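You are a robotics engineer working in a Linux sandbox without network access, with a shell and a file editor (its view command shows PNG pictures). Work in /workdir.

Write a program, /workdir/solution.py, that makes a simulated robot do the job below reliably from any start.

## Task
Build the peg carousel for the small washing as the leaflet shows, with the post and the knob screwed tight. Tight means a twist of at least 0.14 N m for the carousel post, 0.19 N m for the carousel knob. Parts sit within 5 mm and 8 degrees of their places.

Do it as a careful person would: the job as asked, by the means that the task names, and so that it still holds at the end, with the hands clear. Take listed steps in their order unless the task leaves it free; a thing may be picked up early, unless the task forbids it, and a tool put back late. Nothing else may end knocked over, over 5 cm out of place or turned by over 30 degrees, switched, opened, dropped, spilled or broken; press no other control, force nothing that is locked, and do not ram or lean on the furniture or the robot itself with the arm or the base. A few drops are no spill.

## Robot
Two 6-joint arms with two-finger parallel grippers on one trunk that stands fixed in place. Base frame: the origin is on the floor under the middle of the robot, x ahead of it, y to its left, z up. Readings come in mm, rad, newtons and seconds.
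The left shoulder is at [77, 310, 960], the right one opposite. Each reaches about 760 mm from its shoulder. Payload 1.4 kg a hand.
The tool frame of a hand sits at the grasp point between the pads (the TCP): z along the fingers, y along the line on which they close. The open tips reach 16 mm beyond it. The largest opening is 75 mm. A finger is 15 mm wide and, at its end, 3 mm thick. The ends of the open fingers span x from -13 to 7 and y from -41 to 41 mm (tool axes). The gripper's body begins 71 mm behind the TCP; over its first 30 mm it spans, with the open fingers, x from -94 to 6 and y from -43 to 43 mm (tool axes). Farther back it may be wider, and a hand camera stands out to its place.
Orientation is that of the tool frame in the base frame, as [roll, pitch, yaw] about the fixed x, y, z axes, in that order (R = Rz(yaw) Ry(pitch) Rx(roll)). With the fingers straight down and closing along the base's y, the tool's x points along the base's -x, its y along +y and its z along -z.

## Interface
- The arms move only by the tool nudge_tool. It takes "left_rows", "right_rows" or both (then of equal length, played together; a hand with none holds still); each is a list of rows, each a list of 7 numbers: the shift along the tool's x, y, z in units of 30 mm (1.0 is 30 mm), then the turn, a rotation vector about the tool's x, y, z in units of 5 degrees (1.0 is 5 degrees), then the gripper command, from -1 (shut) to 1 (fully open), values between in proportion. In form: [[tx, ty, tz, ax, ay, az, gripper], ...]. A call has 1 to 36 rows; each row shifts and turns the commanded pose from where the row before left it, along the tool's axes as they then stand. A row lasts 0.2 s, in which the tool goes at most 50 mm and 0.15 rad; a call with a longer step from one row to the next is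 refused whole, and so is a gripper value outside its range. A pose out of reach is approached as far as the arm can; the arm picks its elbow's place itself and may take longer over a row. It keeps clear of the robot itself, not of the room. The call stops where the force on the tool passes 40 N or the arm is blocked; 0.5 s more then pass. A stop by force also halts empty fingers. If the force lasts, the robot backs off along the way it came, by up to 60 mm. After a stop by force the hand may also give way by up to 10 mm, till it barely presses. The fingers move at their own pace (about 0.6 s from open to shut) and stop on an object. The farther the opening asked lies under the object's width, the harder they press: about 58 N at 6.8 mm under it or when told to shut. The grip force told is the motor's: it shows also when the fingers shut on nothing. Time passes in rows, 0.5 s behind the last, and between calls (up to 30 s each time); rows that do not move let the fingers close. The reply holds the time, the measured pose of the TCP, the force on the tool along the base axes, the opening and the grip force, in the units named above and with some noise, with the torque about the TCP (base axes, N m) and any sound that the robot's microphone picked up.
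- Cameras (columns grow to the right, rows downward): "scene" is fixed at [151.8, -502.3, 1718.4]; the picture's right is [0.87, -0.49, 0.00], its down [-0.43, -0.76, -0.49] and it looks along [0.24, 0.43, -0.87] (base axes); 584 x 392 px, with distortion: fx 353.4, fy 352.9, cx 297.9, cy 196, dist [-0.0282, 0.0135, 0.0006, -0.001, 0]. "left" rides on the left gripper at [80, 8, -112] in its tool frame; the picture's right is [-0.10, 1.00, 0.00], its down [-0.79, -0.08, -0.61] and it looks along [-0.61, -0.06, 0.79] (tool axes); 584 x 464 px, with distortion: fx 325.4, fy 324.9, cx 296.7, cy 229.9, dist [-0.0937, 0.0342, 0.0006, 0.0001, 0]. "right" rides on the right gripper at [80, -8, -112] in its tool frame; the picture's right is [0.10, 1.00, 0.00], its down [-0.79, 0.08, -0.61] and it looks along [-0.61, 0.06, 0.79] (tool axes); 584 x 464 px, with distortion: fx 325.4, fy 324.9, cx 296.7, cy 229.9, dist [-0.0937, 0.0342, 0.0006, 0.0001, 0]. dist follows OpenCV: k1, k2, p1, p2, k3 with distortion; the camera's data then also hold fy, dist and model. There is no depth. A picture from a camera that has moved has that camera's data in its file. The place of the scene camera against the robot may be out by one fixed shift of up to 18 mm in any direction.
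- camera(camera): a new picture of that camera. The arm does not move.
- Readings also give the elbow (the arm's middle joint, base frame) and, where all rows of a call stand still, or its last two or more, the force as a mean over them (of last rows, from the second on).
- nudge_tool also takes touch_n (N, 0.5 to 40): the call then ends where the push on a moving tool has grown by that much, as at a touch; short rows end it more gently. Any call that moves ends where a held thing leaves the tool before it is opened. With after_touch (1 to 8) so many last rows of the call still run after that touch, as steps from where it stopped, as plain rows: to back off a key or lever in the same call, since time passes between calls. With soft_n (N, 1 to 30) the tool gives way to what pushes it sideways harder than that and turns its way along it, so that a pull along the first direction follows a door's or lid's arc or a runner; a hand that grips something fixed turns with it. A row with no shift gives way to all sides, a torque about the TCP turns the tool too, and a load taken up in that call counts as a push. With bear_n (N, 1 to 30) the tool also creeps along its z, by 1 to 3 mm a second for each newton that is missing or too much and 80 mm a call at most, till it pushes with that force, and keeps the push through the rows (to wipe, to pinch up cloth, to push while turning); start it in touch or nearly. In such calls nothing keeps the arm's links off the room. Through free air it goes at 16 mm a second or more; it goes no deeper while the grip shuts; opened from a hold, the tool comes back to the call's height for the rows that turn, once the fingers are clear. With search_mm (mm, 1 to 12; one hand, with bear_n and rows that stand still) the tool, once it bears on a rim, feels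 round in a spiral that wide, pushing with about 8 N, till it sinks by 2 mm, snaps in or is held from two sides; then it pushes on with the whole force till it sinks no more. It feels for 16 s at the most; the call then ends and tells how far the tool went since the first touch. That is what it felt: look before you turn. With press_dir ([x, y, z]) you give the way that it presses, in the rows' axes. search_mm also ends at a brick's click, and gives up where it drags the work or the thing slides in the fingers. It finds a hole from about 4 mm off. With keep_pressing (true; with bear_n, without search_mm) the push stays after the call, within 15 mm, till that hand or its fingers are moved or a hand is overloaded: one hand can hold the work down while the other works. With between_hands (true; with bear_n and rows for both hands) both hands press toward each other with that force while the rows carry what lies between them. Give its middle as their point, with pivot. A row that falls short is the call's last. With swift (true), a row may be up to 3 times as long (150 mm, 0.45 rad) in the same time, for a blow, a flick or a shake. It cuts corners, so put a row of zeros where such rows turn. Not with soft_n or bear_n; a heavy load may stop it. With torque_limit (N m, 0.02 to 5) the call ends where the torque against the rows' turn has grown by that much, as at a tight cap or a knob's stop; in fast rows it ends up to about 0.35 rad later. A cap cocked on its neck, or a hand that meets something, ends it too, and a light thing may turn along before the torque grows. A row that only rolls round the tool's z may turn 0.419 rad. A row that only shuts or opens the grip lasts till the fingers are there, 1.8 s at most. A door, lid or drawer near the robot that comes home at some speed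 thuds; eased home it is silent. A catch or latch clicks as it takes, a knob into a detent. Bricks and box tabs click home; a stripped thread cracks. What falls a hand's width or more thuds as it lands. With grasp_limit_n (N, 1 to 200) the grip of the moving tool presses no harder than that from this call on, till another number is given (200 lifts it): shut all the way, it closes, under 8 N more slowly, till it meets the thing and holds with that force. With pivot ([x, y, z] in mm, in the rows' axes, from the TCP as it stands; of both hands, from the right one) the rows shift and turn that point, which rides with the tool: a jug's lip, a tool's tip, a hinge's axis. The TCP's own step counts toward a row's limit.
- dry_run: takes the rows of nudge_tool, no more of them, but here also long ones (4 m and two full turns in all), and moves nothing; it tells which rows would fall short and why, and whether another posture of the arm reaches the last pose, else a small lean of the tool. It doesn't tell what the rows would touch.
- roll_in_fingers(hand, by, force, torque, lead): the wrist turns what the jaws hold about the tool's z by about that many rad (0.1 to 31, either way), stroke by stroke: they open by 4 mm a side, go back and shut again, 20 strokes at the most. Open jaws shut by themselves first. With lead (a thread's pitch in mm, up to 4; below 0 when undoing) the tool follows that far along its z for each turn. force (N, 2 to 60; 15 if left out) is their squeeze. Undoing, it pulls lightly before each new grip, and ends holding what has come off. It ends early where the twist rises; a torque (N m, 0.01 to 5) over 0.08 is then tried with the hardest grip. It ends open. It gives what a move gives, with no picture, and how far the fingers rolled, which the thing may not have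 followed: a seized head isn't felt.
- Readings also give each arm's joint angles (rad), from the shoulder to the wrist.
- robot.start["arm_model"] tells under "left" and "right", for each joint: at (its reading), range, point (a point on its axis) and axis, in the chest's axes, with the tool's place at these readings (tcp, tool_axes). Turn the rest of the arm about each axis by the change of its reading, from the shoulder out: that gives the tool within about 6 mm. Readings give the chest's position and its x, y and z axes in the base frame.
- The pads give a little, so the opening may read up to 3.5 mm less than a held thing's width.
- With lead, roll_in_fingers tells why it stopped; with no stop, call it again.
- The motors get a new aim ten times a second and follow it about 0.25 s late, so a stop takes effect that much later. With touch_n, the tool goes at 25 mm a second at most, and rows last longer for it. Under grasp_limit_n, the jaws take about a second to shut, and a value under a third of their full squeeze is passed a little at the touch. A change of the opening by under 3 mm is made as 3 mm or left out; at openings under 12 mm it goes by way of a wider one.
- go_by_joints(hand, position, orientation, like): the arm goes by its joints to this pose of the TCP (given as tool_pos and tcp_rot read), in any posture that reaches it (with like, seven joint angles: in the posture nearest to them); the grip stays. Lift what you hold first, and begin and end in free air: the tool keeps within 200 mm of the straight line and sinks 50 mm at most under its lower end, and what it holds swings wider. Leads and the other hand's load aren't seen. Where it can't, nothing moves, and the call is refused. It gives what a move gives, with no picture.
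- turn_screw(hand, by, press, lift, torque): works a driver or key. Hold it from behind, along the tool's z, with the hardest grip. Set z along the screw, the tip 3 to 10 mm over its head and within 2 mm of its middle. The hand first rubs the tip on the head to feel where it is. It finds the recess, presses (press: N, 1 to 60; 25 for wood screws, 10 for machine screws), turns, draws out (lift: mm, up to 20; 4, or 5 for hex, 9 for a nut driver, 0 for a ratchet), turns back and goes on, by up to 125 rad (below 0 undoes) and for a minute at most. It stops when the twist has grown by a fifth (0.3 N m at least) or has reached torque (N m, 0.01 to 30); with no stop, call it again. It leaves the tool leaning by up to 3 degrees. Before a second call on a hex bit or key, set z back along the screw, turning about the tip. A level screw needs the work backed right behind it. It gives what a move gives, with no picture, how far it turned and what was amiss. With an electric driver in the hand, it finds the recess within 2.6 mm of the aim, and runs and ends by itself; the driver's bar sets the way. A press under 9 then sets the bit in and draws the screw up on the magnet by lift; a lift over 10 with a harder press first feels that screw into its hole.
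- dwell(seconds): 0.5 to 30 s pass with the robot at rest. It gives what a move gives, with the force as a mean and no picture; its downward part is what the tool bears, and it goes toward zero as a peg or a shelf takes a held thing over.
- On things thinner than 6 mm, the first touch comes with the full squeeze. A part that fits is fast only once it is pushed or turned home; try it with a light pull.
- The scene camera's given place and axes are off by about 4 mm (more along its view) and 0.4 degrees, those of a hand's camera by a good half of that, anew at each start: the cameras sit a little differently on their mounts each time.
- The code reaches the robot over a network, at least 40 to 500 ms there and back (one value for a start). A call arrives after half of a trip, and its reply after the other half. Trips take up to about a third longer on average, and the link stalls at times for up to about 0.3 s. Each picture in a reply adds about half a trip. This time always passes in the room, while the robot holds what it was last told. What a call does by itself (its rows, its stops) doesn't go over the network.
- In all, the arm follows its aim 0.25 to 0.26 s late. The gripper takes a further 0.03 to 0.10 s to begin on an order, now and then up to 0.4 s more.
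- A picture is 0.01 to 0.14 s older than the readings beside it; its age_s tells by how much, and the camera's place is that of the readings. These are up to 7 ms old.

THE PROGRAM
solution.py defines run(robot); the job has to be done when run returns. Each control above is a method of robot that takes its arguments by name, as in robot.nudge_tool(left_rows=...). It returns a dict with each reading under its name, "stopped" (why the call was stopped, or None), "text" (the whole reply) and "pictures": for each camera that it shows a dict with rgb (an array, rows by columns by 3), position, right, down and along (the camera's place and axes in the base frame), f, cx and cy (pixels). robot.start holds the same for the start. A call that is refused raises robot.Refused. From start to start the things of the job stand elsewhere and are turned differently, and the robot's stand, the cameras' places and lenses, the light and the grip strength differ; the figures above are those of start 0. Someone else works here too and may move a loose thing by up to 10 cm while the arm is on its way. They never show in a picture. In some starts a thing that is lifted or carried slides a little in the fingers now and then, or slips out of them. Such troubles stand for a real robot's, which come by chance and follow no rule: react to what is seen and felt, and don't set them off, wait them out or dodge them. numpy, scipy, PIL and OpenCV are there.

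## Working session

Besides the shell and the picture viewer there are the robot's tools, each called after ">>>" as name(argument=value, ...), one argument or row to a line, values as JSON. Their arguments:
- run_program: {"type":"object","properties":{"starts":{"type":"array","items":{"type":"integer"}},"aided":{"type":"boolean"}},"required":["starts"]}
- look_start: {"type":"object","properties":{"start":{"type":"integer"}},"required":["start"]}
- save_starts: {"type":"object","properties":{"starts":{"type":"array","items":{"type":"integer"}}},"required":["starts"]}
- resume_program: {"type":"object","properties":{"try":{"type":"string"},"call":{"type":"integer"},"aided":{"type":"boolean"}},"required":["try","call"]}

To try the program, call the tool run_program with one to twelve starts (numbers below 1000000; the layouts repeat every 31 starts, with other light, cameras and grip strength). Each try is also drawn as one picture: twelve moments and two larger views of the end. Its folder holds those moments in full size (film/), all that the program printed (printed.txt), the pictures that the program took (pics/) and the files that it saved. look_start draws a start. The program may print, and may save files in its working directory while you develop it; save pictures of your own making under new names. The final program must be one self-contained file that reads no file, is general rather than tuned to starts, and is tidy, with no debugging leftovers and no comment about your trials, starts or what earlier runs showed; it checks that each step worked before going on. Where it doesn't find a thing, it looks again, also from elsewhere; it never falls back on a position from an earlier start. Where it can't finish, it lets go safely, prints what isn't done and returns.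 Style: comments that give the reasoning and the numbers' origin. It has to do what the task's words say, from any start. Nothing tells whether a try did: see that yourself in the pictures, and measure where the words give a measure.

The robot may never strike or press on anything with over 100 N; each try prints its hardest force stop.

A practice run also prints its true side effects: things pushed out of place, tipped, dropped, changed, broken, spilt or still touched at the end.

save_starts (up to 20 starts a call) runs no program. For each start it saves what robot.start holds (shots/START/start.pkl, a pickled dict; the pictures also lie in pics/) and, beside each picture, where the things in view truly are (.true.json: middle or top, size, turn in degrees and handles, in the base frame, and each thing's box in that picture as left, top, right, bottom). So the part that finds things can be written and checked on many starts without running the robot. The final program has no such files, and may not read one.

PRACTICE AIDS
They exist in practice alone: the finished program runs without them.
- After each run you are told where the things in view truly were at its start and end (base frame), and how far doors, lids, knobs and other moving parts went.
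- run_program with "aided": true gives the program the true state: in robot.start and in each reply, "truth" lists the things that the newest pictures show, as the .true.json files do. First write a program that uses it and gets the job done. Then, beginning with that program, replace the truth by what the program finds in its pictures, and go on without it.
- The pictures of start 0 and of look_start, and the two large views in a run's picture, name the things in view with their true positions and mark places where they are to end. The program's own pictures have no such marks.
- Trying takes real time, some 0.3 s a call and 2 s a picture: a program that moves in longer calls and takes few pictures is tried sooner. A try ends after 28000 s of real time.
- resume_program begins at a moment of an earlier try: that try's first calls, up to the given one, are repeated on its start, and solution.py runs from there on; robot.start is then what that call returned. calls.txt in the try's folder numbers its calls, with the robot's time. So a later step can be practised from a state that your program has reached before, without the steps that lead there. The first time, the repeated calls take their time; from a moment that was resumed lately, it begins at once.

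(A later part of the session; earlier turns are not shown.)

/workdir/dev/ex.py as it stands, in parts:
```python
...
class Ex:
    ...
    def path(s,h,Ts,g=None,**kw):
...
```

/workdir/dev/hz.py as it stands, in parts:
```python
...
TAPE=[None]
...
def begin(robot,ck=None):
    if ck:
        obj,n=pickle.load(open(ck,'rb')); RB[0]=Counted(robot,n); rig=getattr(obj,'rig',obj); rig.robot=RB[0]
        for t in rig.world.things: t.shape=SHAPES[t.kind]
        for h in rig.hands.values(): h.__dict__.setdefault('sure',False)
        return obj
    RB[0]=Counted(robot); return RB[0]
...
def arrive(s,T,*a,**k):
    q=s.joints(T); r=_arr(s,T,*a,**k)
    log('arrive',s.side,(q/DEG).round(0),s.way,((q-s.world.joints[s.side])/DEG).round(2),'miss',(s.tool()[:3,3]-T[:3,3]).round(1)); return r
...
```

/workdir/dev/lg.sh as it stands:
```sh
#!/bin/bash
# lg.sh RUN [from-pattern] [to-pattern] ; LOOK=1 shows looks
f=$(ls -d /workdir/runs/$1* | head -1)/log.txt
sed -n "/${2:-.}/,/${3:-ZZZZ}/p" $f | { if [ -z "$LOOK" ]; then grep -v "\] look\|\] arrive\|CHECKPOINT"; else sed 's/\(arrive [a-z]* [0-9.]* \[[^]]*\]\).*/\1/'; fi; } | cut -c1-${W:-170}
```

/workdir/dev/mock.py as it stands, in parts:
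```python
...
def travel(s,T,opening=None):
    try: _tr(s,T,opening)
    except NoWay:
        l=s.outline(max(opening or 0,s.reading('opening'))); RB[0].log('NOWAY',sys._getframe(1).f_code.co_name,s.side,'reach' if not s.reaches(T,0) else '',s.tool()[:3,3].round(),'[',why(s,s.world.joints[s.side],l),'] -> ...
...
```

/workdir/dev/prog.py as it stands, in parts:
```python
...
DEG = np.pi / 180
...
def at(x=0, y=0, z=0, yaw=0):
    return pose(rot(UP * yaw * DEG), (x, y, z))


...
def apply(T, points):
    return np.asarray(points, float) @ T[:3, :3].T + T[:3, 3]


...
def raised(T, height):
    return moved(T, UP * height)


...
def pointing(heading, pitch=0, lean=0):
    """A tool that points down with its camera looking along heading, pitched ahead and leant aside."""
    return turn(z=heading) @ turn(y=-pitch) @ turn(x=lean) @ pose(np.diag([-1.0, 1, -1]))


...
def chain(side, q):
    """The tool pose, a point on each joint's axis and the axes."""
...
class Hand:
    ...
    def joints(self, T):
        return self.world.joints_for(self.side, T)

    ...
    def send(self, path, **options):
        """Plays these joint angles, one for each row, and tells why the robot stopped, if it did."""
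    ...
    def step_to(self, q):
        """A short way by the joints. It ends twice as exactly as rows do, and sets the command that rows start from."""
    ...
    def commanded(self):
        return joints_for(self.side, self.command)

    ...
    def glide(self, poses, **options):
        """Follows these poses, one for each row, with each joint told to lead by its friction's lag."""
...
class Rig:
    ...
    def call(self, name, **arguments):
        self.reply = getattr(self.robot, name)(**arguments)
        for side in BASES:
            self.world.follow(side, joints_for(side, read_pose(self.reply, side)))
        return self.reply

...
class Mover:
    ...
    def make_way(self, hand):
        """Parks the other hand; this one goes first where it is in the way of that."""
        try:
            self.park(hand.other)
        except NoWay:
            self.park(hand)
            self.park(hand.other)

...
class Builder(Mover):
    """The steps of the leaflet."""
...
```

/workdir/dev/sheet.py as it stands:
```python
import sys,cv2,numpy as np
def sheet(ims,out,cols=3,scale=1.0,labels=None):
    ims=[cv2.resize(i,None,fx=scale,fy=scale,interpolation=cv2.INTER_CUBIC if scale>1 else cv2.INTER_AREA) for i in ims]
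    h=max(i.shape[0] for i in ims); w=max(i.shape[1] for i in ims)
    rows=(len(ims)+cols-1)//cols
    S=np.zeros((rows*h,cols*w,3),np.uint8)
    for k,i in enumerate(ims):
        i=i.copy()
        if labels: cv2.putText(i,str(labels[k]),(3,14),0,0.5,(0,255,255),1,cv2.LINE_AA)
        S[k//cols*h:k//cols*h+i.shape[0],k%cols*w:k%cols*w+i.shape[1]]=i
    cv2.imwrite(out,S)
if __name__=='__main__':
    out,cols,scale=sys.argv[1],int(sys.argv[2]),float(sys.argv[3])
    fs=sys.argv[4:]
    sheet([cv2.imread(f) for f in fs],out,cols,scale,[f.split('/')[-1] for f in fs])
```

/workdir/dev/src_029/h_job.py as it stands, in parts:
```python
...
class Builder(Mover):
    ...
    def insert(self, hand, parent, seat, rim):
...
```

>>> run_program(
  starts=[0,1,4,9,13,20],
  aided=true,
)

```text
start 0: the program ran to its end; ended at 1360 s after 1159 calls; force stops 0; side effects: none; picture: runs/033_start0/film.png
truly, at the start (base frame, mm): carousel foot middle [521.0, 179.0, 771.0], turned -175.0 degrees; drip dish middle [576.0, -136.0, 772.0], turned -92.0 degrees; carousel hub middle [375.0, -236.0, 785.0], turned -92.0 degrees; carousel arm middle [357.0, 423.0, 778.0], turned -83.0 degrees; hanging peg middle [356.0, -72.0, 793.0], turned -92.0 degrees; carousel arm middle [401.0, 428.0, 778.0], turned -83.0 degrees; hanging peg middle [354.0, -134.0, 793.0], turned -92.0 degrees; carousel arm middle [445.0, 434.0, 778.0], turned -83.0 degrees; hanging peg middle [418.0, -75.0, 793.0], turned -92.0 degrees; carousel arm middle [488.0, 440.0, 778.0], turned -83.0 degrees; hanging peg middle [416.0, -137.0, 793.0], turned -92.0 degrees; carousel arm middle [532.0, 445.0, 778.0], turned -83.0 degrees; hanging peg middle [480.0, -77.0, 793.0], turned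 -92.0 degrees; carousel arm middle [576.0, 451.0, 778.0], turned -83.0 degrees; hanging peg middle [467.0, -166.0, 793.0], turned 86.0 degrees; clamp disc middle [489.0, -241.0, 768.0], turned -92.0 degrees
truly, at the end (base frame, mm): carousel foot middle [389.0, 162.0, 771.0], turned -119.0 degrees; drip dish middle [389.0, 162.0, 786.0], turned -135.0 degrees; carousel hub middle [389.0, 162.0, 954.0], turned -68.0 degrees; carousel arm middle [304.0, 174.0, 946.0], turned 172.0 degrees; hanging peg middle [356.0, -72.0, 793.0], turned -92.0 degrees; carousel arm middle [400.0, 428.0, 778.0], turned -83.0 degrees; hanging peg middle [354.0, -134.0, 793.0], turned -92.0 degrees; carousel arm middle [445.0, 434.0, 778.0], turned -83.0 degrees; hanging peg middle [418.0, -75.0, 793.0], turned -92.0 degrees; carousel arm middle [488.0, 440.0, 778.0], turned -82.0 degrees; hanging peg middle [416.0, -137.0, 793.0], turned -92.0 degrees; carousel arm middle [532.0, 445.0, 778.0], turned -83.0 degrees; hanging peg middle [480.0, -77.0, 793.0], turned -92.0 degrees; carousel arm middle [576.0, 451.0, 778.0], turned -83.0 degrees; hanging peg middle [467.0, -166.0, 793.0], turned 86.0 degrees; clamp disc middle [489.0, -241.0, 768.0], turned -92.0 degrees
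The post is tight at 0.21 N m.
fitting the arm: the arm doesn't go in
fitting the arm: the arm doesn't go in
fitting the arm: the arm doesn't go in
fitting the arm: the arm doesn't go in
fitting the arm: the arm doesn't go in
fitting the arm: the arm doesn't go in
EXC prog.Trouble: cap
Not done: fitting the arm and all after it.
2516s real, 1360s robot, fitted 4

start 1: the program ran to its end; ended at 2089 s after 1255 calls; force stops 0; side effects: none; picture: runs/033_start1/film.png
truly, at the start (base frame, mm): carousel foot middle [477.0, 139.0, 771.0], turned 113.0 degrees; drip dish middle [537.0, -134.0, 772.0], turned -96.0 degrees; carousel hub middle [330.0, -222.0, 785.0], turned -96.0 degrees; carousel arm middle [304.0, 440.0, 778.0], turned -91.0 degrees; hanging peg middle [322.0, -58.0, 793.0], turned -96.0 degrees; carousel arm middle [348.0, 439.0, 778.0], turned -91.0 degrees; hanging peg middle [315.0, -119.0, 793.0], turned -96.0 degrees; carousel arm middle [406.0, 537.0, 768.0], turned 0.0 degrees; hanging peg middle [383.0, -64.0, 793.0], turned -96.0 degrees; carousel arm middle [442.0, 487.0, 769.0], turned -92.0 degrees; hanging peg middle [377.0, -125.0, 793.0], turned -96.0 degrees; carousel arm middle [480.0, 436.0, 778.0], turned -91.0 degrees; hanging peg middle [445.0, -70.0, 793.0], turned -96.0 degrees; carousel arm middle [524.0, 436.0, 778.0], turned -91.0 degrees; hanging peg middle [439.0, -132.0, 793.0], turned -96.0 degrees; clamp disc middle [445.0, -234.0, 768.0], turned -96.0 degrees
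truly, at the end (base frame, mm): carousel foot middle [386.0, 171.0, 771.0], turned 128.0 degrees; drip dish middle [386.0, 172.0, 786.0], turned -41.0 degrees; carousel hub middle [386.0, 171.0, 953.0], turned -50.0 degrees; carousel arm middle [301.0, 157.0, 948.0], turned -170.0 degrees; hanging peg middle [322.0, -58.0, 793.0], turned -96.0 degrees; carousel arm middle [416.0, 253.0, 948.0], turned 70.0 degrees; hanging peg middle [315.0, -119.0, 793.0], turned -96.0 degrees; carousel arm middle [471.0, 186.0, 948.0], turned 10.0 degrees; hanging peg middle [383.0, -64.0, 793.0], turned -96.0 degrees; carousel arm middle [330.0, 238.0, 948.0], turned 130.0 degrees; hanging peg middle [377.0, -125.0, 793.0], turned -96.0 degrees; carousel arm middle [356.0, 90.0, 948.0], turned -110.0 degrees; hanging peg middle [445.0, -70.0, 793.0], turned -96.0 degrees; carousel arm middle [528.0, 436.0, 778.0], turned -91.0 degrees; hanging peg middle [439.0, -132.0, 793.0], turned -96.0 degrees; clamp disc middle [445.0, -234.0, 768.0], turned -96.0 degrees
fitting the dish: the dish can't be lined up
The post is tight at 0.51 N m.
fitting the arm: the arm doesn't go in
fitting the arm: the arm doesn't go in
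fitting the arm: the arm doesn't go in
fitting the arm: the arm doesn't go in
fitting the arm: the arm doesn't go in
EXC prog.Trouble: cap
Not done: fitting the arm and all after it.
3497s real, 2089s robot, fitted 8

start 4: the program ran to its end; ended at 1210 s after 1025 calls; force stops 0; side effects: none; picture: runs/033_start4/film.png
truly, at the start (base frame, mm): carousel foot middle [465.0, 99.0, 771.0], turned 148.0 degrees; drip dish middle [521.0, -172.0, 772.0], turned -92.0 degrees; carousel hub middle [320.0, -273.0, 785.0], turned -92.0 degrees; carousel arm middle [311.0, 393.0, 778.0], turned -90.0 degrees; hanging peg middle [301.0, -109.0, 793.0], turned -92.0 degrees; carousel arm middle [355.0, 393.0, 778.0], turned -90.0 degrees; hanging peg middle [299.0, -171.0, 793.0], turned -92.0 degrees; carousel arm middle [399.0, 393.0, 778.0], turned -90.0 degrees; hanging peg middle [363.0, -111.0, 793.0], turned -92.0 degrees; carousel arm middle [443.0, 393.0, 778.0], turned -90.0 degrees; hanging peg middle [361.0, -173.0, 793.0], turned -92.0 degrees; carousel arm middle [487.0, 393.0, 778.0], turned -90.0 degrees; hanging peg middle [425.0, -113.0, 793.0], turned -92.0 degrees; carousel arm middle [531.0, 394.0, 778.0], turned -90.0 degrees; hanging peg middle [423.0, -175.0, 793.0], turned -92.0 degrees; clamp disc middle [435.0, -277.0, 768.0], turned -92.0 degrees
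truly, at the end (base frame, mm): carousel foot middle [333.0, 113.0, 771.0], turned -159.0 degrees; drip dish middle [332.0, 113.0, 786.0], turned -49.0 degrees; carousel hub middle [333.0, 113.0, 953.0], turned -62.0 degrees; carousel arm middle [247.0, 117.0, 947.0], turned 178.0 degrees; hanging peg middle [301.0, -109.0, 793.0], turned -92.0 degrees; carousel arm middle [356.0, 394.0, 778.0], turned -90.0 degrees; hanging peg middle [299.0, -171.0, 793.0], turned -92.0 degrees; carousel arm middle [399.0, 393.0, 778.0], turned -90.0 degrees; hanging peg middle [363.0, -111.0, 793.0], turned -92.0 degrees; carousel arm middle [292.0, 189.0, 947.0], turned 118.0 degrees; hanging peg middle [361.0, -173.0, 793.0], turned -92.0 degrees; carousel arm middle [487.0, 393.0, 778.0], turned -90.0 degrees; hanging peg middle [425.0, -113.0, 793.0], turned -92.0 degrees; carousel arm middle [531.0, 394.0, 778.0], turned -90.0 degrees; hanging peg middle [423.0, -175.0, 793.0], turned -92.0 degrees; clamp disc middle [435.0, -277.0, 768.0], turned -92.0 degrees
fitting the dish: the dish can't be lined up
The post is tight at 0.30 N m.
fitting the arm: the arm isn't where it was
fitting the arm: the arm doesn't go in
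fitting the arm: the arm doesn't go in
fitting the arm: the arm doesn't go in
fitting the arm: the hand met something
EXC prog.Trouble: cap
Not done: fitting the arm and all after it.
2249s real, 1210s robot, fitted 5

start 9: the program ran to its end; ended at 2047 s after 1590 calls; force stops 0; side effects: none; picture: runs/033_start9/film.png
truly, at the start (base frame, mm): carousel foot middle [459.0, 286.0, 771.0], turned -69.0 degrees; drip dish middle [477.0, -28.0, 772.0], turned -92.0 degrees; carousel hub middle [277.0, -131.0, 785.0], turned -92.0 degrees; carousel arm middle [250.0, 566.0, 778.0], turned -92.0 degrees; hanging peg middle [257.0, 33.0, 793.0], turned -92.0 degrees; carousel arm middle [294.0, 565.0, 778.0], turned -92.0 degrees; hanging peg middle [255.0, -29.0, 793.0], turned -92.0 degrees; carousel arm middle [338.0, 563.0, 778.0], turned -92.0 degrees; hanging peg middle [319.0, 31.0, 793.0], turned -92.0 degrees; carousel arm middle [382.0, 562.0, 778.0], turned -92.0 degrees; hanging peg middle [317.0, -31.0, 793.0], turned -92.0 degrees; carousel arm middle [426.0, 560.0, 778.0], turned -92.0 degrees; hanging peg middle [381.0, 29.0, 793.0], turned -92.0 degrees; carousel arm middle [470.0, 559.0, 778.0], turned -92.0 degrees; hanging peg middle [379.0, -33.0, 793.0], turned -92.0 degrees; clamp disc middle [392.0, -134.0, 768.0], turned -92.0 degrees
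truly, at the end (base frame, mm): carousel foot middle [397.0, 280.0, 771.0], turned -75.0 degrees; drip dish middle [397.0, 280.0, 786.0], turned -81.0 degrees; carousel hub middle [397.0, 280.0, 953.0], turned 146.0 degrees; carousel arm middle [468.0, 231.0, 949.0], turned -34.0 degrees; hanging peg middle [257.0, 33.0, 793.0], turned -92.0 degrees; carousel arm middle [476.0, 316.0, 950.0], turned 25.0 degrees; hanging peg middle [272.0, 220.0, 947.0], turned 23.0 degrees; carousel arm middle [407.0, 366.0, 949.0], turned 83.0 degrees; hanging peg middle [414.0, 418.0, 948.0], turned -97.0 degrees; carousel arm middle [391.0, 194.0, 949.0], turned -94.0 degrees; hanging peg middle [513.0, 202.0, 948.0], turned -36.0 degrees; carousel arm middle [319.0, 242.0, 949.0], turned -155.0 degrees; hanging peg middle [283.0, 360.0, 947.0], turned -35.0 degrees; carousel arm middle [326.0, 330.0, 949.0], turned 145.0 degrees; hanging peg middle [387.0, 141.0, 947.0], turned -94.0 degrees; clamp disc middle [398.0, 279.0, 974.0], turned -59.0 degrees
The post is tight at 0.36 N m.
fitting the hub: the hub doesn't go in
fitting the arm: the arm doesn't go in
fitting the arm: the arm doesn't go in
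The knob is tight at 0.35 N m.
EXC prog.Trouble: cap
Not done: fitting the peg and all after it.
3790s real, 2046s robot, fitted 16

start 13: the program ran to its end; ended at 1105 s after 935 calls; force stops 0; side effects: none; picture: runs/033_start13/film.png
truly, at the start (base frame, mm): carousel foot middle [542.0, 202.0, 771.0], turned -20.0 degrees; drip dish middle [569.0, -47.0, 772.0], turned -92.0 degrees; carousel hub middle [369.0, -149.0, 785.0], turned -92.0 degrees; carousel arm middle [360.0, 498.0, 778.0], turned -89.0 degrees; hanging peg middle [349.0, 15.0, 793.0], turned -92.0 degrees; carousel arm middle [404.0, 499.0, 778.0], turned -89.0 degrees; hanging peg middle [347.0, -47.0, 793.0], turned -92.0 degrees; carousel arm middle [448.0, 500.0, 778.0], turned -89.0 degrees; hanging peg middle [411.0, 13.0, 793.0], turned -92.0 degrees; carousel arm middle [492.0, 500.0, 778.0], turned -89.0 degrees; hanging peg middle [409.0, -49.0, 793.0], turned -92.0 degrees; carousel arm middle [536.0, 501.0, 778.0], turned -89.0 degrees; hanging peg middle [473.0, 11.0, 793.0], turned -92.0 degrees; carousel arm middle [580.0, 502.0, 778.0], turned -89.0 degrees; hanging peg middle [471.0, -51.0, 793.0], turned -92.0 degrees; clamp disc middle [484.0, -152.0, 768.0], turned -92.0 degrees
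truly, at the end (base frame, mm): carousel foot middle [378.0, 257.0, 771.0], turned -25.0 degrees; drip dish middle [377.0, 256.0, 786.0], turned -91.0 degrees; carousel hub middle [369.0, -150.0, 785.0], turned -92.0 degrees; carousel arm middle [360.0, 498.0, 778.0], turned -89.0 degrees; hanging peg middle [349.0, 15.0, 793.0], turned -92.0 degrees; carousel arm middle [404.0, 499.0, 778.0], turned -89.0 degrees; hanging peg middle [347.0, -47.0, 793.0], turned -92.0 degrees; carousel arm middle [448.0, 500.0, 778.0], turned -89.0 degrees; hanging peg middle [411.0, 13.0, 793.0], turned -92.0 degrees; carousel arm middle [492.0, 500.0, 778.0], turned -89.0 degrees; hanging peg middle [409.0, -49.0, 793.0], turned -92.0 degrees; carousel arm middle [536.0, 501.0, 778.0], turned -89.0 degrees; hanging peg middle [473.0, 11.0, 793.0], turned -92.0 degrees; carousel arm middle [580.0, 502.0, 778.0], turned -89.0 degrees; hanging peg middle [471.0, -51.0, 793.0], turned -92.0 degrees; clamp disc middle [484.0, -152.0, 768.0], turned -92.0 degrees
The post is tight at 0.30 N m.
fitting the hub: the hub doesn't go in
fitting the hub: the hub doesn't go in
fitting the hub: the hub doesn't go in
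fitting the hub: the hub doesn't go in
fitting the hub: the hub doesn't go in
fitting the hub: the hub doesn't go in
EXC prog.Trouble: cap
Not done: fitting the hub and all after it.
2073s real, 1105s robot, fitted 2

start 20: the program ran to its end; ended at 1459 s after 959 calls; force stops 0; side effects: none; picture: runs/033_start20/film.png
truly, at the start (base frame, mm): carousel foot middle [431.0, 229.0, 771.0], turned 60.0 degrees; drip dish middle [517.0, -77.0, 772.0], turned -90.0 degrees; carousel hub middle [320.0, -186.0, 785.0], turned -90.0 degrees; carousel arm middle [303.0, 499.0, 778.0], turned -91.0 degrees; hanging peg middle [294.0, -24.0, 793.0], turned -90.0 degrees; carousel arm middle [347.0, 498.0, 778.0], turned -91.0 degrees; hanging peg middle [295.0, -86.0, 793.0], turned -90.0 degrees; carousel arm middle [391.0, 497.0, 778.0], turned -91.0 degrees; hanging peg middle [356.0, -23.0, 793.0], turned -90.0 degrees; carousel arm middle [435.0, 496.0, 778.0], turned -91.0 degrees; hanging peg middle [357.0, -85.0, 793.0], turned -90.0 degrees; carousel arm middle [479.0, 495.0, 778.0], turned -91.0 degrees; hanging peg middle [418.0, -23.0, 793.0], turned -90.0 degrees; carousel arm middle [523.0, 494.0, 778.0], turned -91.0 degrees; hanging peg middle [419.0, -85.0, 793.0], turned -90.0 degrees; clamp disc middle [435.0, -186.0, 768.0], turned -90.0 degrees
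truly, at the end (base frame, mm): carousel foot middle [369.0, 228.0, 771.0], turned 64.0 degrees; drip dish middle [369.0, 228.0, 786.0], turned -103.0 degrees; carousel hub middle [369.0, 228.0, 953.0], turned -71.0 degrees; carousel arm middle [284.0, 244.0, 946.0], turned 169.0 degrees; hanging peg middle [294.0, -24.0, 793.0], turned -90.0 degrees; carousel arm middle [347.0, 498.0, 778.0], turned -91.0 degrees; hanging peg middle [295.0, -86.0, 793.0], turned -90.0 degrees; carousel arm middle [391.0, 497.0, 778.0], turned -91.0 degrees; hanging peg middle [356.0, -23.0, 793.0], turned -90.0 degrees; carousel arm middle [435.0, 496.0, 778.0], turned -91.0 degrees; hanging peg middle [357.0, -85.0, 793.0], turned -90.0 degrees; carousel arm middle [479.0, 495.0, 778.0], turned -91.0 degrees; hanging peg middle [418.0, -23.0, 793.0], turned -90.0 degrees; carousel arm middle [523.0, 494.0, 778.0], turned -91.0 degrees; hanging peg middle [419.0, -85.0, 793.0], turned -90.0 degrees; clamp disc middle [435.0, -186.0, 768.0], turned -90.0 degrees
fitting the dish: the dish isn't where it was
fitting the post: the post can't be lined up
The post is tight at 0.29 N m.
fitting the arm: the arm doesn't go in
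fitting the arm: the arm doesn't go in
fitting the arm: the arm doesn't go in
fitting the arm: the arm doesn't go in
EXC prog.Trouble: cap
Not done: fitting the arm and all after it.
2471s real, 1459s robot, fitted 4
```

```bash
cd /workdir/dev; cat > cmp.sh <<'EOF'
#!/bin/bash
# cmp.sh RUN from to width lines
W=140 ./lg.sh $1 "$2" "$3" | grep -v "find\|TEXT\|height\|missing\|plan\|piece\|^ " | awk '{ $1=""; $2=""; print }' | tr '\n' ';' | sed 's/=====/\n=====/g; s/  */ /g; s/\[ /[/g; s/ \]/]/g; s/hover /h/g' | cut -c1-${4:-700} | head -${5:-30}
EOF
chmod +x cmp.sh; ./cmp.sh 033_start0 "fitting the dish" "ZZZ" 900 10; echo; ./cmp.sh 033_start13 "fitting the dish" "ZZZ" 900 7
```

```text
 
===== fitting the dish; in hand [-0.08 1.17 -1.04 -0.82 1.04 0.75]; view [0.48 0.74 -0.47]; carried [1.14 2.66 25.05]; h[-0.91 1.3 5.08]; h[0.3 -0.02 8.01]; pushed [0.87 -4.03 3.89] [-0.7, -0.3, 3.8]; h[-1.27 -0.12 5.43]; h[-0.35 1.59 7.69]; pushed [0.1 0.08 -0.01] [-0.6, 0.3, 1.1]; after True [0.18 -0.08 0.02 -0.05 -0.04 0.]; 
===== fitting the post; in hand [-0.08 -0.09 -1.03 0.54 0.13 -0.03]; view [0.55 -0.69 -0.47]; carried [2.78 -13.88 21.27]; view [0.78 -0.09 -0.62]; h[-0.41 0.75 2.35]; h[0.49 1.41 7.48]; h[1.69 -0.68 7.19]; h[1.79 0.3 7.61]; pushed [-0.95 -0.35 -0.65] [2.5, 3.0, -0.6]; start thread 68; after True [0.01 -0.1 -0.06 0.03 0. -0.]; 
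===== tightening the post; strokes left 0 68.38 -111.62; 
===== fitting the hub; in hand [0.04 -0.79 0.68 -0.37 0.08 -0.07]; view [0.28 0.84 -0.47]; carried [0.65 -0.95 70.72]; h[-0.42 2.47 53.69]; h[-0.38 0.62 54.78]; h[-0.11 0.4 54.94]; probe [0.32 -0.02 46.95] [1.4, -1.1, 1.7]; pushed [-0.05 -0.51 -0.32] [-1.0, 1.2, 0.9]; after True [-0.03 0.02 -0.08 0.22 -0.08 0.06]; 
===== fitting the arm; in hand [0.64 0.41 1.17 0.53 -0.33 -0.11]; view [0.26 0.94 -0.21]; carried [-0. -4.35 37.14]; h[-0.02 1.04 24.36]; h[0.56 -0.37 24.37]; h[-0.01 -0.32 24.81]; probe [1.54 -2.68 20.67] [-0.5, -0.2, 6.5]; h[0.03 0.76 24.27]; h[-0.55 1.34 24.69]; probe [-0.12 0.19 17.2] [2.4, -1.9, 0.3]; pushed [-0.58 0.6 0.77] [0.1, -0.3, 0.1]; after True [-0.96 0.26 -3.02 1.32 3.12 0.07]; 
===== fitting the arm; in hand [0.38 -0.01 0.46 0.02 -0.45 -0.09]; view [0.23 0.85 -0.47]; carried [3. -1.58 35.84]; h[-0.9 0.01 24.77]; h[0.76 0.55 24.17]; h[0.71 0.48 24.76]; h[0.63 0.15 24.63]; probe [1.28 1.7 20.23] [1.2, 0.5, 9.6]; h[0.12 -0.29 24.41]; h[-0.59 0.41 24.56]; h[0.03 -1.3 24.68]; h[-0.26 -0.3 24.71]; probe [0.28 0.91 19.85] [2.0, 0.3, 7.8]; view [0.77 0.44 -0.47]; h[0.41 -0.77 25.23]; h[0.12 -0.67 24.39]; h[0.24 -1.81 25.3]; probe [2.03 1.56 19.94] [-0.2, 0.6, 9.2]; h[-0.18 0.38 24.75]; h[-1.55 -0.7 24.76]; h[-1.32 -0.4 25.14]; h[-1.11 -0.88 24.73]; probe [-0.03 1.99 19.69] [0.9, 0.0, 6.8]; pushed [0.22 1.83 19.27] [-1.2, 1.1, 0.0]; view [0.01 0.98 -0.21]; h[-1.33 0.4 26.28]; h[-0.24 -1.26 24.14]; h[-0.61 -0.71 24.81]; h[-1.07 -1.47 24.8]; probe [0.42 2.19 19.38] [-0.2, 1.4, 9.3]; pushed [1.26 1.54 20.17] [-2.7, 0.2, 0.2]; h[-2.64 0.7 25.1]; h[-0.77 -0.92 24.64]; h[-1.1
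===== fitting the arm; view [0.24 0.85 -0.47]; carried [0.85 1.18 34.79]; h[-0.37 -0.36 23.97]; h[0.63 0.97 25.42]; h[0.23 0.79 24.59]; h[0.09 0.71 24.75]; probe [0.98 3.39 20.23] [0.6, 0.9, 9.5]; h[-0.67 -1.1 24.93]; probe [0.71 2.36 20.16] [0.5, 1.4, 6.7]; view [0.77 0.43 -0.47]; h[0.52 -1.59 24.93]; h[0.9 -0.91 24.32]; h[0.17 -1.26 24.53]; probe [1.83 2.67 20.25] [-0.1, 0.3, 6.7]; h[-1.09 -0.06 25.15]; h[-0.89 -0.05 24.76]; h[-0.85 -0.64 24.39]; h[-1.02 -0.47 24.9]; probe [-0.36 2.33 19.88] [0.7, 0.9, 7.3]; view [0.24 0.85 -0.47]; h[-0.84 -0.55 25.2]; h[-1.35 -0.22 24.43]; h[-0.99 -1.2 25.11]; probe [0.94 3.94 19.85] [-0.4, 0.8, 10.3]; h[-0.99 -0.62 24.96]; h[-0.99 -0.82 24.38]; probe [1.39 4.65 19.77] [-0.6, 1.4, 10.4]; pushed [5.38 1.73 18.19] [-1.5, -0.4, -1.0]; view [0.7 0.68 -0.21]; h[-5.5 1.7 27.32]; h[-1.08 -0.6 25.03]; h[-1.43 -0.25 24.38]; h[-1.11 -0.82 24.37]; probe [1. 3.64
===== fitting the arm; view [0.05 0.98 -0.21]; carried [-0.4 2. 38.7]; h[-0.61 -0.15 24.07]; h[-0.36 -0.63 24.54]; h[-0.38 -0.2 25.14]; probe [-0.44 -4.37 20.96] [0.0, -0.6, 8.0]; h[0.32 0.82 24.46]; probe [-0.5 -4.45 21.34] [0.5, -0.6, 8.8]; view [0.73 0.65 -0.21]; h[0.73 0.77 24.49]; h[0.34 1.3 25.02]; h[0.62 0.87 24.75]; h[0.66 0.2 24.87]; probe [0.59 -3.69 21.27] [0.3, -1.3, 9.1]; h[-0.35 0.73 24.61]; h[-0.49 0.7 24.76]; h[-0.65 0.75 25.21]; h[-0.32 0.95 24.4]; probe [-0.79 -3.06 21.22] [0.2, -0.9, 9.7]; view [0.05 0.93 -0.37]; h[-0.07 0.41 24.52]; h[0.08 1.22 25.31]; probe [0.03 -4.43 22.07] [-0.6, -0.7, 9.8]; h[0.26 0.21 24.]; h[0.35 0.99 24.71]; probe [0.02 -4.98 22.02] [0.2, -0.1, 10.4]; view [0.73 0.65 -0.21]; h[-0.05 0.51 23.53]; h[-0.36 1.8 24.92]; h[-0.03 1.47 24.3]; probe [-0.69 -4.68 21.42] [1.3, -0.9, 8.6]; TROUBLE the arm doesn't go in; 
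===== fitting the arm; view [0.45 0.76 -0.47]; carried [1.53 0.51 38.33]; h[-0.51 -0.36 23.65]; h[0.48 0.04 23.77]; probe [3.46 4.45 20.63] [-0.4, 0.4, 12.8]; h[-0.85 -1.08 23.94]; probe [1.85 3.07 20.21] [0.3, 0.9, 9.7]; view [0.27 0.94 -0.21]; h[-1.07 -0.87 24.46]; probe [2.7 4.15 20.32] [0.7, 0.5, 9.5]; h[-0.66 -1.35 24.93]; probe [0.2 1.44 19.88] [0.2, -0.1, 7.7]; view [0.45 0.76 -0.47]; h[-0.93 -0.88 24.62]; probe [1.08 3.8 20.05] [0.2, 0.5, 8.4]; h[-1.26 -0.54 25.25]; h[-1.52 -0.48 25.06]; h[-1.45 -0.79 24.41]; probe [-0.42 0.43 20.27] [1.3, 0.1, 7.9]; view [0.5 0.84 -0.21]; h[-0.88 -0.33 24.59]; h[-0.93 -0.07 24.76]; h[-1.04 -0.82 24.62]; probe [2.02 3.83 19.8] [0.5, -0.7, 9.3]; TROUBLE the arm doesn't go in; 

 
===== fitting the dish; in hand [-1.16 0.67 0.24 -1.31 1.6 1.27]; view [0.21 0.86 -0.47]; carried [-1.19 0.03 26.81]; h[-0.31 0.83 6.06]; h[-0.15 0.92 6.9]; h[-0.33 0.34 6.85]; pushed [-0.44 -0.94 0.44] [-0.3, -0.3, 3.2]; after True [-0.25 -0.67 -0.1 -0.05 0.03 0.]; 
===== fitting the post; in hand [-1.12 1.62 -0.62 0.77 -0.35 0.43]; view [0.51 -0.72 -0.47]; carried [-3.39 0.14 20.73]; view [0.51 -0.72 -0.47]; h[-4.41 -0. 2.6]; h[-0.34 0.3 4.96]; h[1.38 -1.19 6.73]; h[1.39 -0.96 7.12]; pushed [4.93 -1.76 2.11] [2.6, 3.7, 0.7]; h[-0.71 1.19 7.16]; h[0.71 -0.8 7.1]; h[0.01 -0.46 8.06]; h[-0.11 -0.45 7.73]; pushed [0.08 0. 1.07] [1.9, 3.0, 0.3]; start thread 56; after True [0.04 0.01 0.17 0.05 -0.02 0.]; 
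===== tightening the post; strokes left 0 80.2 -99.8; 
===== fitting the hub; in hand [-0.25 -1.67 0.17 -0.22 0.59 -0.05]; view [-0.02 0.98 -0.21]; carried [-2.76 4.52 72.48]; h[0.02 5.6 60.55]; h[0.12 -0.4 49.45]; h[1.2 -2.57 52.42]; h[0.79 -1.78 53.81]; probe [-0.01 3.12 52.12] [-1.8, 0.6, 10.7]; h[0.25 -2.26 54.19]; h[0.33 -1.66 54.49]; probe [-0.09 3.37 52.41] [-1.7, 0.7, 14.0]; view [0.65 0.67 -0.37]; h[0.94 -1.4 54.41]; probe [0.18 2.6 52.31] [-1.8, 1.3, 10.4]; h[0.1 -1.24 54.73]; probe [-0.46 2.43 52.26] [-0.9, -0.9, 11.8]; view [-0.01 0.98 -0.21]; h[0.26 -1.03 54.68]; probe [-0.96 2.98 52.37] [-1.7, 0.0, 11.5]; h[0.41 -1.18 54.45]; probe [-0.05 3.13 52.54] [-0.9, 0.3, 12.5]; view [0.61 0.63 -0.47]; h[-0.15 -1.25 54.59]; h[1.02 -1.04 55.11]; probe [0.34 2.52 51.88] [-1.6, 0.3, 13.4]; TROUBLE the hub doesn't go in; 
===== fitting the hub; view [0.24 0.95 -0.21]; carried [-0.31 -1.61 72.66]; h[0.85 1.19 54.39]; h[-2.83 4.77 60.63]; h[1.39 -1.18 52.85]; h[0.36 -0.74 53.93]; probe [-1.16 3.01 52.6] [-1.7, 0.0, 13.9]; h[0.67 -1.96 53.45]; h[0.42 -1.27 54.49]; probe [-0.99 3.06 52.64] [-1.6, 0.1, 13.7]; view [0.62 0.63 -0.47]; h[1.19 -1.43 54.23]; probe [-0.79 2.43 52.16] [-1.7, 1.2, 12.5]; h[0.62 -0.57 54.38]; h[1.29 -0.92 55.2]; probe [-1.47 2.46 52.12] [-0.6, 1.0, 10.9]; view [-0.01 0.98 -0.21]; h[0.89 -1.17 54.89]; probe [-0.65 3.23 52.66] [-0.9, 0.1, 10.3]; h[0.73 -1.7 54.6]; h[1.57 -0.59 55.26]; h[0.94 -0.96 55.06]; probe [-0.19 3.41 52.69] [-1.8, 0.5, 12.7]; view [0.62 0.63 -0.47]; h[1.12 -1.47 54.35]; probe [-0.71 2.33 52.36] [-0.8, -1.1, 11.0]; TROUBLE the hub doesn't go in; 
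===== fitting the hub; view [0.48 0.85 -0.21]; carried [1.46 -0.56 72.85]; h[-0.04 1.75 53.91]; h[0.62 0.69 55.04]; h[-0.05 0.64 56.97]; h[-0.27 0.18 54.8]; probe [-1.59 2.06 52.23] [-0.5, 0.1, 12.4]; h[0.21 -1.05 54.38]; probe [-1.97 2.01 52.5] [-1.7, 0.6, 12.4]; view [0.48 0.85 -0.21]; h[1.09 -1.51 54.33]; probe [-0.92 2.55 52.41] [-1.3, 0.5, 13.3]; h[0.6 -1.02 54.04]; probe [-1.44 2.23 52.5] [-0.7, -0.1, 11.6]; view [0.24 0.95 -0.21]; h[0.72 -0.94 54.54]; h[0.85 -0.79 55.23]; h[1.55 -0.87 55.58]; probe [-1.25 2.74 52.5] [-0.9, 0.8, 12.5]; h[1.03 -1.44 54.58]; probe [-1.57 2.64 52.6] [-1.2, 1.1, 11.6]; view [0.24 0.95 -0.21]; h[0.22 -1.82 54.04]; h[1.4 -0.41 55.16]; h[1. -0.25 55.02]; h[1. -0.62 55.78]; probe [-1.63 2.69 52.7] [-0.6, -1.0, 13.3]; TROUBLE the hub doesn't go in; 
```

```bash
cd /workdir/dev; for d in src_026 src_028 src_029; do echo "== $d"; sed -n '/    def arrive(self, T/,/^    # Ways/p' $d/f_hands.py | tail -n +7 | head -24; done; for r in $(ls /workdir/runs | grep "^02[4-9]\|^03"); do f=/workdir/runs/$r/log.txt; [ -f $f ] && echo -n "$r:$(grep -c '\] probe' $f)/$(grep -c '\] after' $f) "; done
```

```text
== src_026
== src_028
        q = self.joints(T)
        ahead = self.joints(moved(T, 5 * onward)) - q
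        self.way = np.where(np.abs(ahead) > 0.03 * DEG, np.sign(ahead), np.where(self.way < 0, -1.0, 1.0))
        for _ in range(tries):
            aim = q + self.bias + self.way * self.LAG
            if self.send([aim - self.way * self.RUN_UP * k for k in (1, 1, 0.5, 0.15, 0)]):
                raise Trouble("the hand met something")
            self.arrivals += 1
            gain = max(1 / self.arrivals, 0.4)
            self.bias = np.clip(self.bias + gain * (q - self.world.joints[self.side]), -2 * DEG, 2 * DEG)
            miss = np.linalg.norm((apply(self.tool(), point) - apply(T, point)) * [1, 1, 0.4])
            if miss < within:
                break
        return miss

    # Ways through the room
== src_029
        q = self.joints(T)
        if np.abs((q - self.world.joints[self.side]) * self.LEVERS).max() > 60:  # too far to go unchecked
            self.travel(moved(T, -12 * onward))
        ahead = self.joints(moved(T, onward)) - q
        self.way = np.where(np.abs(ahead) > 0.006 * DEG, np.sign(ahead), np.where(self.way < 0, -1.0, 1.0))
        run_up = self.way * self.RUN_UP
        beyond = (apply(self.world.true_chain(self.side, q - run_up)[0], point) - apply(T, point)) @ onward
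        run_up += ahead * max(beyond + 5, 0)  # some joints alone would lead into the work, so it starts 5 mm short
        for _ in range(tries):
            aim = q + self.bias + self.way * self.LAG
            if self.send([aim - run_up * k for k in (1, 1, 0.5, 0.15, 0)]):
                raise Trouble("the hand met something")
            self.arrivals += 1
            gain = max(1 / self.arrivals, 0.4)
            self.bias = np.clip(self.bias + gain * (q - self.world.joints[self.side]), -2 * DEG, 2 * DEG)
            miss = np.linalg.norm((apply(self.tool(), point) - apply(T, point)) * [1, 1, 0.4])
            if miss < within:
                break
        return miss

    # Ways through the room
024_start0:0/2 025_start0:0/2 026_start0:0/6 027_start1:0/0 027_start2:0/0 028_start0:0/0 028_start1:0/2 028_start9:0/1 029_start0:0/2 029_start1:0/6 029_start9:0/2 030_start1:0/0 031_start1:0/0 031_start4:0/0 032_start0:0/1 032_start1:4/6 032_start13:0/1 032_start20:42/11 032_start4:0/1 032_start9:42/13 033_start0:45/4 033_start1:48/8 033_start13:42/2 033_start20:30/4 033_start4:31/5 033_start9:49/16 sed: can't read src_026/f_hands.py: No such file or directory
```

```bash
cd /workdir/dev; LOOK=1 W=150 ./lg.sh 033_start13 "fitting the hub" TROUBLE | grep -v "look" | head -30; grep -n "arrive" /workdir/runs/033_start13/log.txt | sed -n 20,30p | cut -c1-170
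```

```text
[204 362s] ===== fitting the hub
[204 362s] plan 35.08 left hub grasp 20 spin 0 2
[210 372s] arrive left [-56.  56.  55.  46.  -4.  -6.] [ 1.  1. -1.  1. -1. -1.] [-0.12  0.03  0.12 -0.04  0.29  0.13] miss [ 0.1 -0.6  1.6]
[215 376s] in hand [-0.25 -1.67  0.17 -0.22  0.59 -0.05]
[217 388s] view [-0.02  0.98 -0.21]
[219 388s] carried [-2.76  4.52 72.48]
[222 392s] arrive left [-8.  0. 93. 66.  2.  6.] [-1. -1.  1. -1.  1.  1.] [-0.05  0.44  0.53 -1.38  0.29 -0.09] miss [-4.6  0.2  3.9]
[224 392s] hover [ 0.02  5.6  60.55]
[227 396s] arrive left [-8.  0. 93. 66.  1.  6.] [-1. -1.  1. -1.  1.  1.] [ 0.11 -0.4  -0.6   0.63 -0.28 -0.06] miss [ 1.1  0.4 -5.1]
[228 396s] hover [ 0.12 -0.4  49.45]
[231 399s] arrive left [-8.  0. 92. 66.  1.  6.] [-1. -1.  1. -1.  1.  1.] [ 0.07 -0.35 -0.31  0.75 -0.33  0.05] miss [ 2.7  0.7 -3. ]
[232 399s] hover [ 1.2  -2.57 52.42]
[235 403s] arrive left [-8.  0. 92. 66.  1.  6.] [-1. -1.  1. -1.  1.  1.] [-0.08 -0.03 -0.32  0.67  0.02  0.13] miss [ 1.7  0.5 -1.4]
[236 403s] hover [ 0.79 -1.78 53.81]
[239 406s] arrive left [-8.  0. 94. 65.  1.  6.] [-1. -1.  1. -1.  1.  1.] [ 0.09  0.42  0.03 -0.52  0.01 -0.22] miss [-2.7 -0.2  1.9]
[241 407s] probe [-0.01  3.12 52.12] [-1.8, 0.6, 10.7]
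[245 412s] arrive left [-8.  1. 92. 66.  1.  6.] [-1. -1.  1. -1.  1.  1.] [ 0.13 -0.05 -0.14  0.32 -0.26 -0.06] miss [ 1.  -0.1 -1. ]
[247 412s] hover [ 0.25 -2.26 54.19]
[250 416s] arrive left [-8.  1. 92. 66.  1.  6.] [-1. -1.  1. -1.  1.  1.] [ 0.03 -0.08 -0.03  0.17 -0.09 -0.03] miss [ 0.7  0.2 -0.6]
[251 416s] hover [ 0.33 -1.66 54.49]
[254 419s] arrive left [-8.  1. 93. 65.  1.  6.] [-1. -1.  1. -1.  1.  1.] [-0.12  0.27  0.38 -1.09  0.29 -0.01] miss [-3.7  0.4  2.5]
[256 420s] probe [-0.09  3.37 52.41] [-1.7, 0.7, 14.0]
[258 425s] view [ 0.65  0.67 -0.37]
[261 428s] arrive left [-8.  1. 92. 66.  1.  6.] [-1. -1.  1. -1.  1.  1.] [-0.11 -0.1   0.04 -0.01 -0.   -0.1 ] miss [ 0.3  0.5 -0.6]
[263 428s] hover [ 0.94 -1.4  54.41]
[266 432s] arrive left [-8.  1. 93. 65.  1.  6.] [-1. -1.  1. -1.  1.  1.] [ 0.01  0.53  0.05 -0.8   0.34 -0.1 ] miss [-4.  -0.4  2.3]
[268 433s] probe [ 0.18  2.6  52.31] [-1.8, 1.3, 10.4]
[272 437s] arrive left [-8.  1. 92. 66.  1.  6.] [-1. -1.  1. -1.  1.  1.] [ 0.03 -0.03  0.03  0.08 -0.14  0.07] miss [ 0.3  0.3 -0.3]
[274 437s] hover [ 0.1  -1.24 54.73]
[277 441s] arrive left [-8.  1. 93. 65.  1.  6.] [-1. -1.  1. -1.  1.  1.] [ 0.08  0.53  0.03 -0.72  0.24 -0.07] miss [-3.8 -0.5  2.3]
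213:[222 392s] arrive left [-8.  0. 93. 66.  2.  6.] [-1. -1.  1. -1.  1.  1.] [-0.05  0.44  0.53 -1.38  0.29 -0.09] miss [-4.6  0.2  3.9]
217:[227 396s] arrive left [-8.  0. 93. 66.  1.  6.] [-1. -1.  1. -1.  1.  1.] [ 0.11 -0.4  -0.6   0.63 -0.28 -0.06] miss [ 1.1  0.4 -5.1]
220:[231 399s] arrive left [-8.  0. 92. 66.  1.  6.] [-1. -1.  1. -1.  1.  1.] [ 0.07 -0.35 -0.31  0.75 -0.33  0.05] miss [ 2.7  0.7 -3. ]
223:[235 403s] arrive left [-8.  0. 92. 66.  1.  6.] [-1. -1.  1. -1.  1.  1.] [-0.08 -0.03 -0.32  0.67  0.02  0.13] miss [ 1.7  0.5 -1.4]
226:[239 406s] arrive left [-8.  0. 94. 65.  1.  6.] [-1. -1.  1. -1.  1.  1.] [ 0.09  0.42  0.03 -0.52  0.01 -0.22] miss [-2.7 -0.2  1.9]
229:[245 412s] arrive left [-8.  1. 92. 66.  1.  6.] [-1. -1.  1. -1.  1.  1.] [ 0.13 -0.05 -0.14  0.32 -0.26 -0.06] miss [ 1.  -0.1 -1. ]
233:[250 416s] arrive left [-8.  1. 92. 66.  1.  6.] [-1. -1.  1. -1.  1.  1.] [ 0.03 -0.08 -0.03  0.17 -0.09 -0.03] miss [ 0.7  0.2 -0.6]
236:[254 419s] arrive left [-8.  1. 93. 65.  1.  6.] [-1. -1.  1. -1.  1.  1.] [-0.12  0.27  0.38 -1.09  0.29 -0.01] miss [-3.7  0.4  2.5]
240:[261 428s] arrive left [-8.  1. 92. 66.  1.  6.] [-1. -1.  1. -1.  1.  1.] [-0.11 -0.1   0.04 -0.01 -0.   -0.1 ] miss [ 0.3  0.5 -0.6]
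244:[266 432s] arrive left [-8.  1. 93. 65.  1.  6.] [-1. -1.  1. -1.  1.  1.] [ 0.01  0.53  0.05 -0.8   0.34 -0.1 ] miss [-4.  -0.4  2.3]
247:[272 437s] arrive left [-8.  1. 92. 66.  1.  6.] [-1. -1.  1. -1.  1.  1.] [ 0.03 -0.03  0.03  0.08 -0.14  0.07] miss [ 0.3  0.3 -0.3]
```

```bash
cd /workdir/dev; cat > x1.py <<'EOF'
from hz import *
def exp(robot):
    TAPE[0]=False
    M=Builder(begin(robot)); W=M.world; W.charted=900; D=[]
    for side,T in (('left',at(378,257,985)@pointing(-12,20)),('right',at(370,-20,975)@pointing(30,30))):
        h=M.hands[side]; M.make_way(h); h.travel(raised(T,20)); pt=np.array([10,0,30.])
        def rec(tag,d=0): D.append((side,tag,d,RB[0].t,h.commanded(),W.joints[side].copy(),h.joints(raised(T,-d))))
        for _ in range(3): h.arrive(T,pt); rec('learn')
        D.append((side,'runup',0,0,h.run_up,h.run_up,h.run_up))
        for rep in range(2):
            for mode in ('rows4','rowsA','rowsB','joints4','line4','fast'):
                h.arrive(T,pt); rec('hover'); M.rig.call('dwell',seconds=2.5); rec('rest')
                c0=h.commanded(); ru=h.run_up/12
                if mode=='rows4':
                    for k in range(4): h.send([c0+ru*(1.5*k+.3*i) for i in range(1,6)]); rec(mode,1.5*k+1.5)
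                elif mode=='rowsA':
                    h.send([c0+ru*.3*i for i in range(1,11)]); rec(mode,3); M.rig.call('dwell',seconds=.6); rec(mode+'+',3)
                elif mode=='rowsB':
                    h.send([c0+ru*.3*i for i in range(1,21)]); rec(mode,6); M.rig.call('dwell',seconds=.6); rec(mode+'+',6)
                elif mode=='joints4':
                    for k in range(4): h.step_to(c0+ru*(1.5*k+1.5)); rec(mode+'-',1.5*k+1.5); M.rig.call('dwell',seconds=.5); rec(mode,1.5*k+1.5)
                elif mode=='line4':
                    for k in range(4): h.glide([raised(T,-1.5*k-.3*i) for i in range(1,6)]); rec(mode,1.5*k+1.5)
                else:
                    h.send([c0+ru*3]); rec(mode,3); h.send([c0+ru*6]); rec(mode,6)
    pickle.dump(D,open('x1.pkl','wb'))
EOF
cat > /workdir/solution.py <<'EOF'
import sys; sys.path.insert(0,'/workdir/dev')
from x1 import *
def run(robot): exp(robot)
EOF
cat > x1a.py <<'EOF'
from dl import *
import glob
for f in sorted(glob.glob('/workdir/runs/%s*/x1.pkl'%sys.argv[1])):
    D=pickle.load(open(f,'rb')); pt=np.array([10,0,30.]); last=None
    for side,tag,d,t,c,q,g in D:
        if tag=='runup': print('\n',f[14:26],side,'runup',(q/DEG).round(1),end=''); continue
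        if tag=='learn' or tag.endswith('-'): continue
        e=apply(chain(side,q)[0],pt)-apply(chain(side,g)[0],pt)
        if tag=='hover': print('\n h',e.round(1),end=' '); continue
        print('' if tag==last else tag,e.round(1),end=' '); last=tag
EOF
```

```text
(no output)
```

>>> run_program(
  starts=[13,0],
)

```text
start 13: the program ran to its end; ended at 314 s after 208 calls; force stops 0; side effects: none; picture: runs/034_start13/film.png
truly, at the start (base frame, mm): carousel foot middle [542.0, 202.0, 771.0], turned -20.0 degrees; drip dish middle [569.0, -47.0, 772.0], turned -92.0 degrees; carousel hub middle [369.0, -149.0, 785.0], turned -92.0 degrees; carousel arm middle [360.0, 498.0, 778.0], turned -89.0 degrees; hanging peg middle [349.0, 15.0, 793.0], turned -92.0 degrees; carousel arm middle [404.0, 499.0, 778.0], turned -89.0 degrees; hanging peg middle [347.0, -47.0, 793.0], turned -92.0 degrees; carousel arm middle [448.0, 500.0, 778.0], turned -89.0 degrees; hanging peg middle [411.0, 13.0, 793.0], turned -92.0 degrees; carousel arm middle [492.0, 500.0, 778.0], turned -89.0 degrees; hanging peg middle [409.0, -49.0, 793.0], turned -92.0 degrees; carousel arm middle [536.0, 501.0, 778.0], turned -89.0 degrees; hanging peg middle [473.0, 11.0, 793.0], turned -92.0 degrees; carousel arm middle [580.0, 502.0, 778.0], turned -89.0 degrees; hanging peg middle [471.0, -51.0, 793.0], turned -92.0 degrees; clamp disc middle [484.0, -152.0, 768.0], turned -92.0 degrees
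truly, at the end (base frame, mm): carousel foot middle [542.0, 202.0, 771.0], turned -20.0 degrees; drip dish middle [569.0, -47.0, 772.0], turned -92.0 degrees; carousel hub middle [369.0, -149.0, 785.0], turned -92.0 degrees; carousel arm middle [360.0, 498.0, 778.0], turned -89.0 degrees; hanging peg middle [349.0, 15.0, 793.0], turned -92.0 degrees; carousel arm middle [404.0, 499.0, 778.0], turned -89.0 degrees; hanging peg middle [347.0, -47.0, 793.0], turned -92.0 degrees; carousel arm middle [448.0, 500.0, 778.0], turned -89.0 degrees; hanging peg middle [411.0, 13.0, 793.0], turned -92.0 degrees; carousel arm middle [492.0, 500.0, 778.0], turned -89.0 degrees; hanging peg middle [409.0, -49.0, 793.0], turned -92.0 degrees; carousel arm middle [536.0, 501.0, 778.0], turned -89.0 degrees; hanging peg middle [473.0, 11.0, 793.0], turned -92.0 degrees; carousel arm middle [580.0, 502.0, 778.0], turned -89.0 degrees; hanging peg middle [471.0, -51.0, 793.0], turned -92.0 degrees; clamp disc middle [484.0, -152.0, 768.0], turned -92.0 degrees

start 0: the program ran to its end; ended at 302 s after 207 calls; force stops 0; side effects: none; picture: runs/034_start0/film.png
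truly, at the start (base frame, mm): carousel foot middle [521.0, 179.0, 771.0], turned -175.0 degrees; drip dish middle [576.0, -136.0, 772.0], turned -92.0 degrees; carousel hub middle [375.0, -236.0, 785.0], turned -92.0 degrees; carousel arm middle [357.0, 423.0, 778.0], turned -83.0 degrees; hanging peg middle [356.0, -72.0, 793.0], turned -92.0 degrees; carousel arm middle [401.0, 428.0, 778.0], turned -83.0 degrees; hanging peg middle [354.0, -134.0, 793.0], turned -92.0 degrees; carousel arm middle [445.0, 434.0, 778.0], turned -83.0 degrees; hanging peg middle [418.0, -75.0, 793.0], turned -92.0 degrees; carousel arm middle [488.0, 440.0, 778.0], turned -83.0 degrees; hanging peg middle [416.0, -137.0, 793.0], turned -92.0 degrees; carousel arm middle [532.0, 445.0, 778.0], turned -83.0 degrees; hanging peg middle [480.0, -77.0, 793.0], turned -92.0 degrees; carousel arm middle [576.0, 451.0, 778.0], turned -83.0 degrees; hanging peg middle [467.0, -166.0, 793.0], turned 86.0 degrees; clamp disc middle [489.0, -241.0, 768.0], turned -92.0 degrees
truly, at the end (base frame, mm): carousel foot middle [521.0, 179.0, 771.0], turned -175.0 degrees; drip dish middle [576.0, -136.0, 772.0], turned -92.0 degrees; carousel hub middle [375.0, -236.0, 785.0], turned -92.0 degrees; carousel arm middle [357.0, 423.0, 778.0], turned -83.0 degrees; hanging peg middle [356.0, -72.0, 793.0], turned -92.0 degrees; carousel arm middle [401.0, 428.0, 778.0], turned -83.0 degrees; hanging peg middle [354.0, -134.0, 793.0], turned -92.0 degrees; carousel arm middle [445.0, 434.0, 778.0], turned -83.0 degrees; hanging peg middle [418.0, -75.0, 793.0], turned -92.0 degrees; carousel arm middle [488.0, 440.0, 778.0], turned -83.0 degrees; hanging peg middle [416.0, -137.0, 793.0],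 turned -92.0 degrees; carousel arm middle [532.0, 445.0, 778.0], turned -83.0 degrees; hanging peg middle [480.0, -77.0, 793.0], turned -92.0 degrees; carousel arm middle [576.0, 451.0, 778.0], turned -83.0 degrees; hanging peg middle [467.0, -166.0, 793.0], turned 86.0 degrees; clamp disc middle [489.0, -241.0, 768.0], turned -92.0 degrees
```

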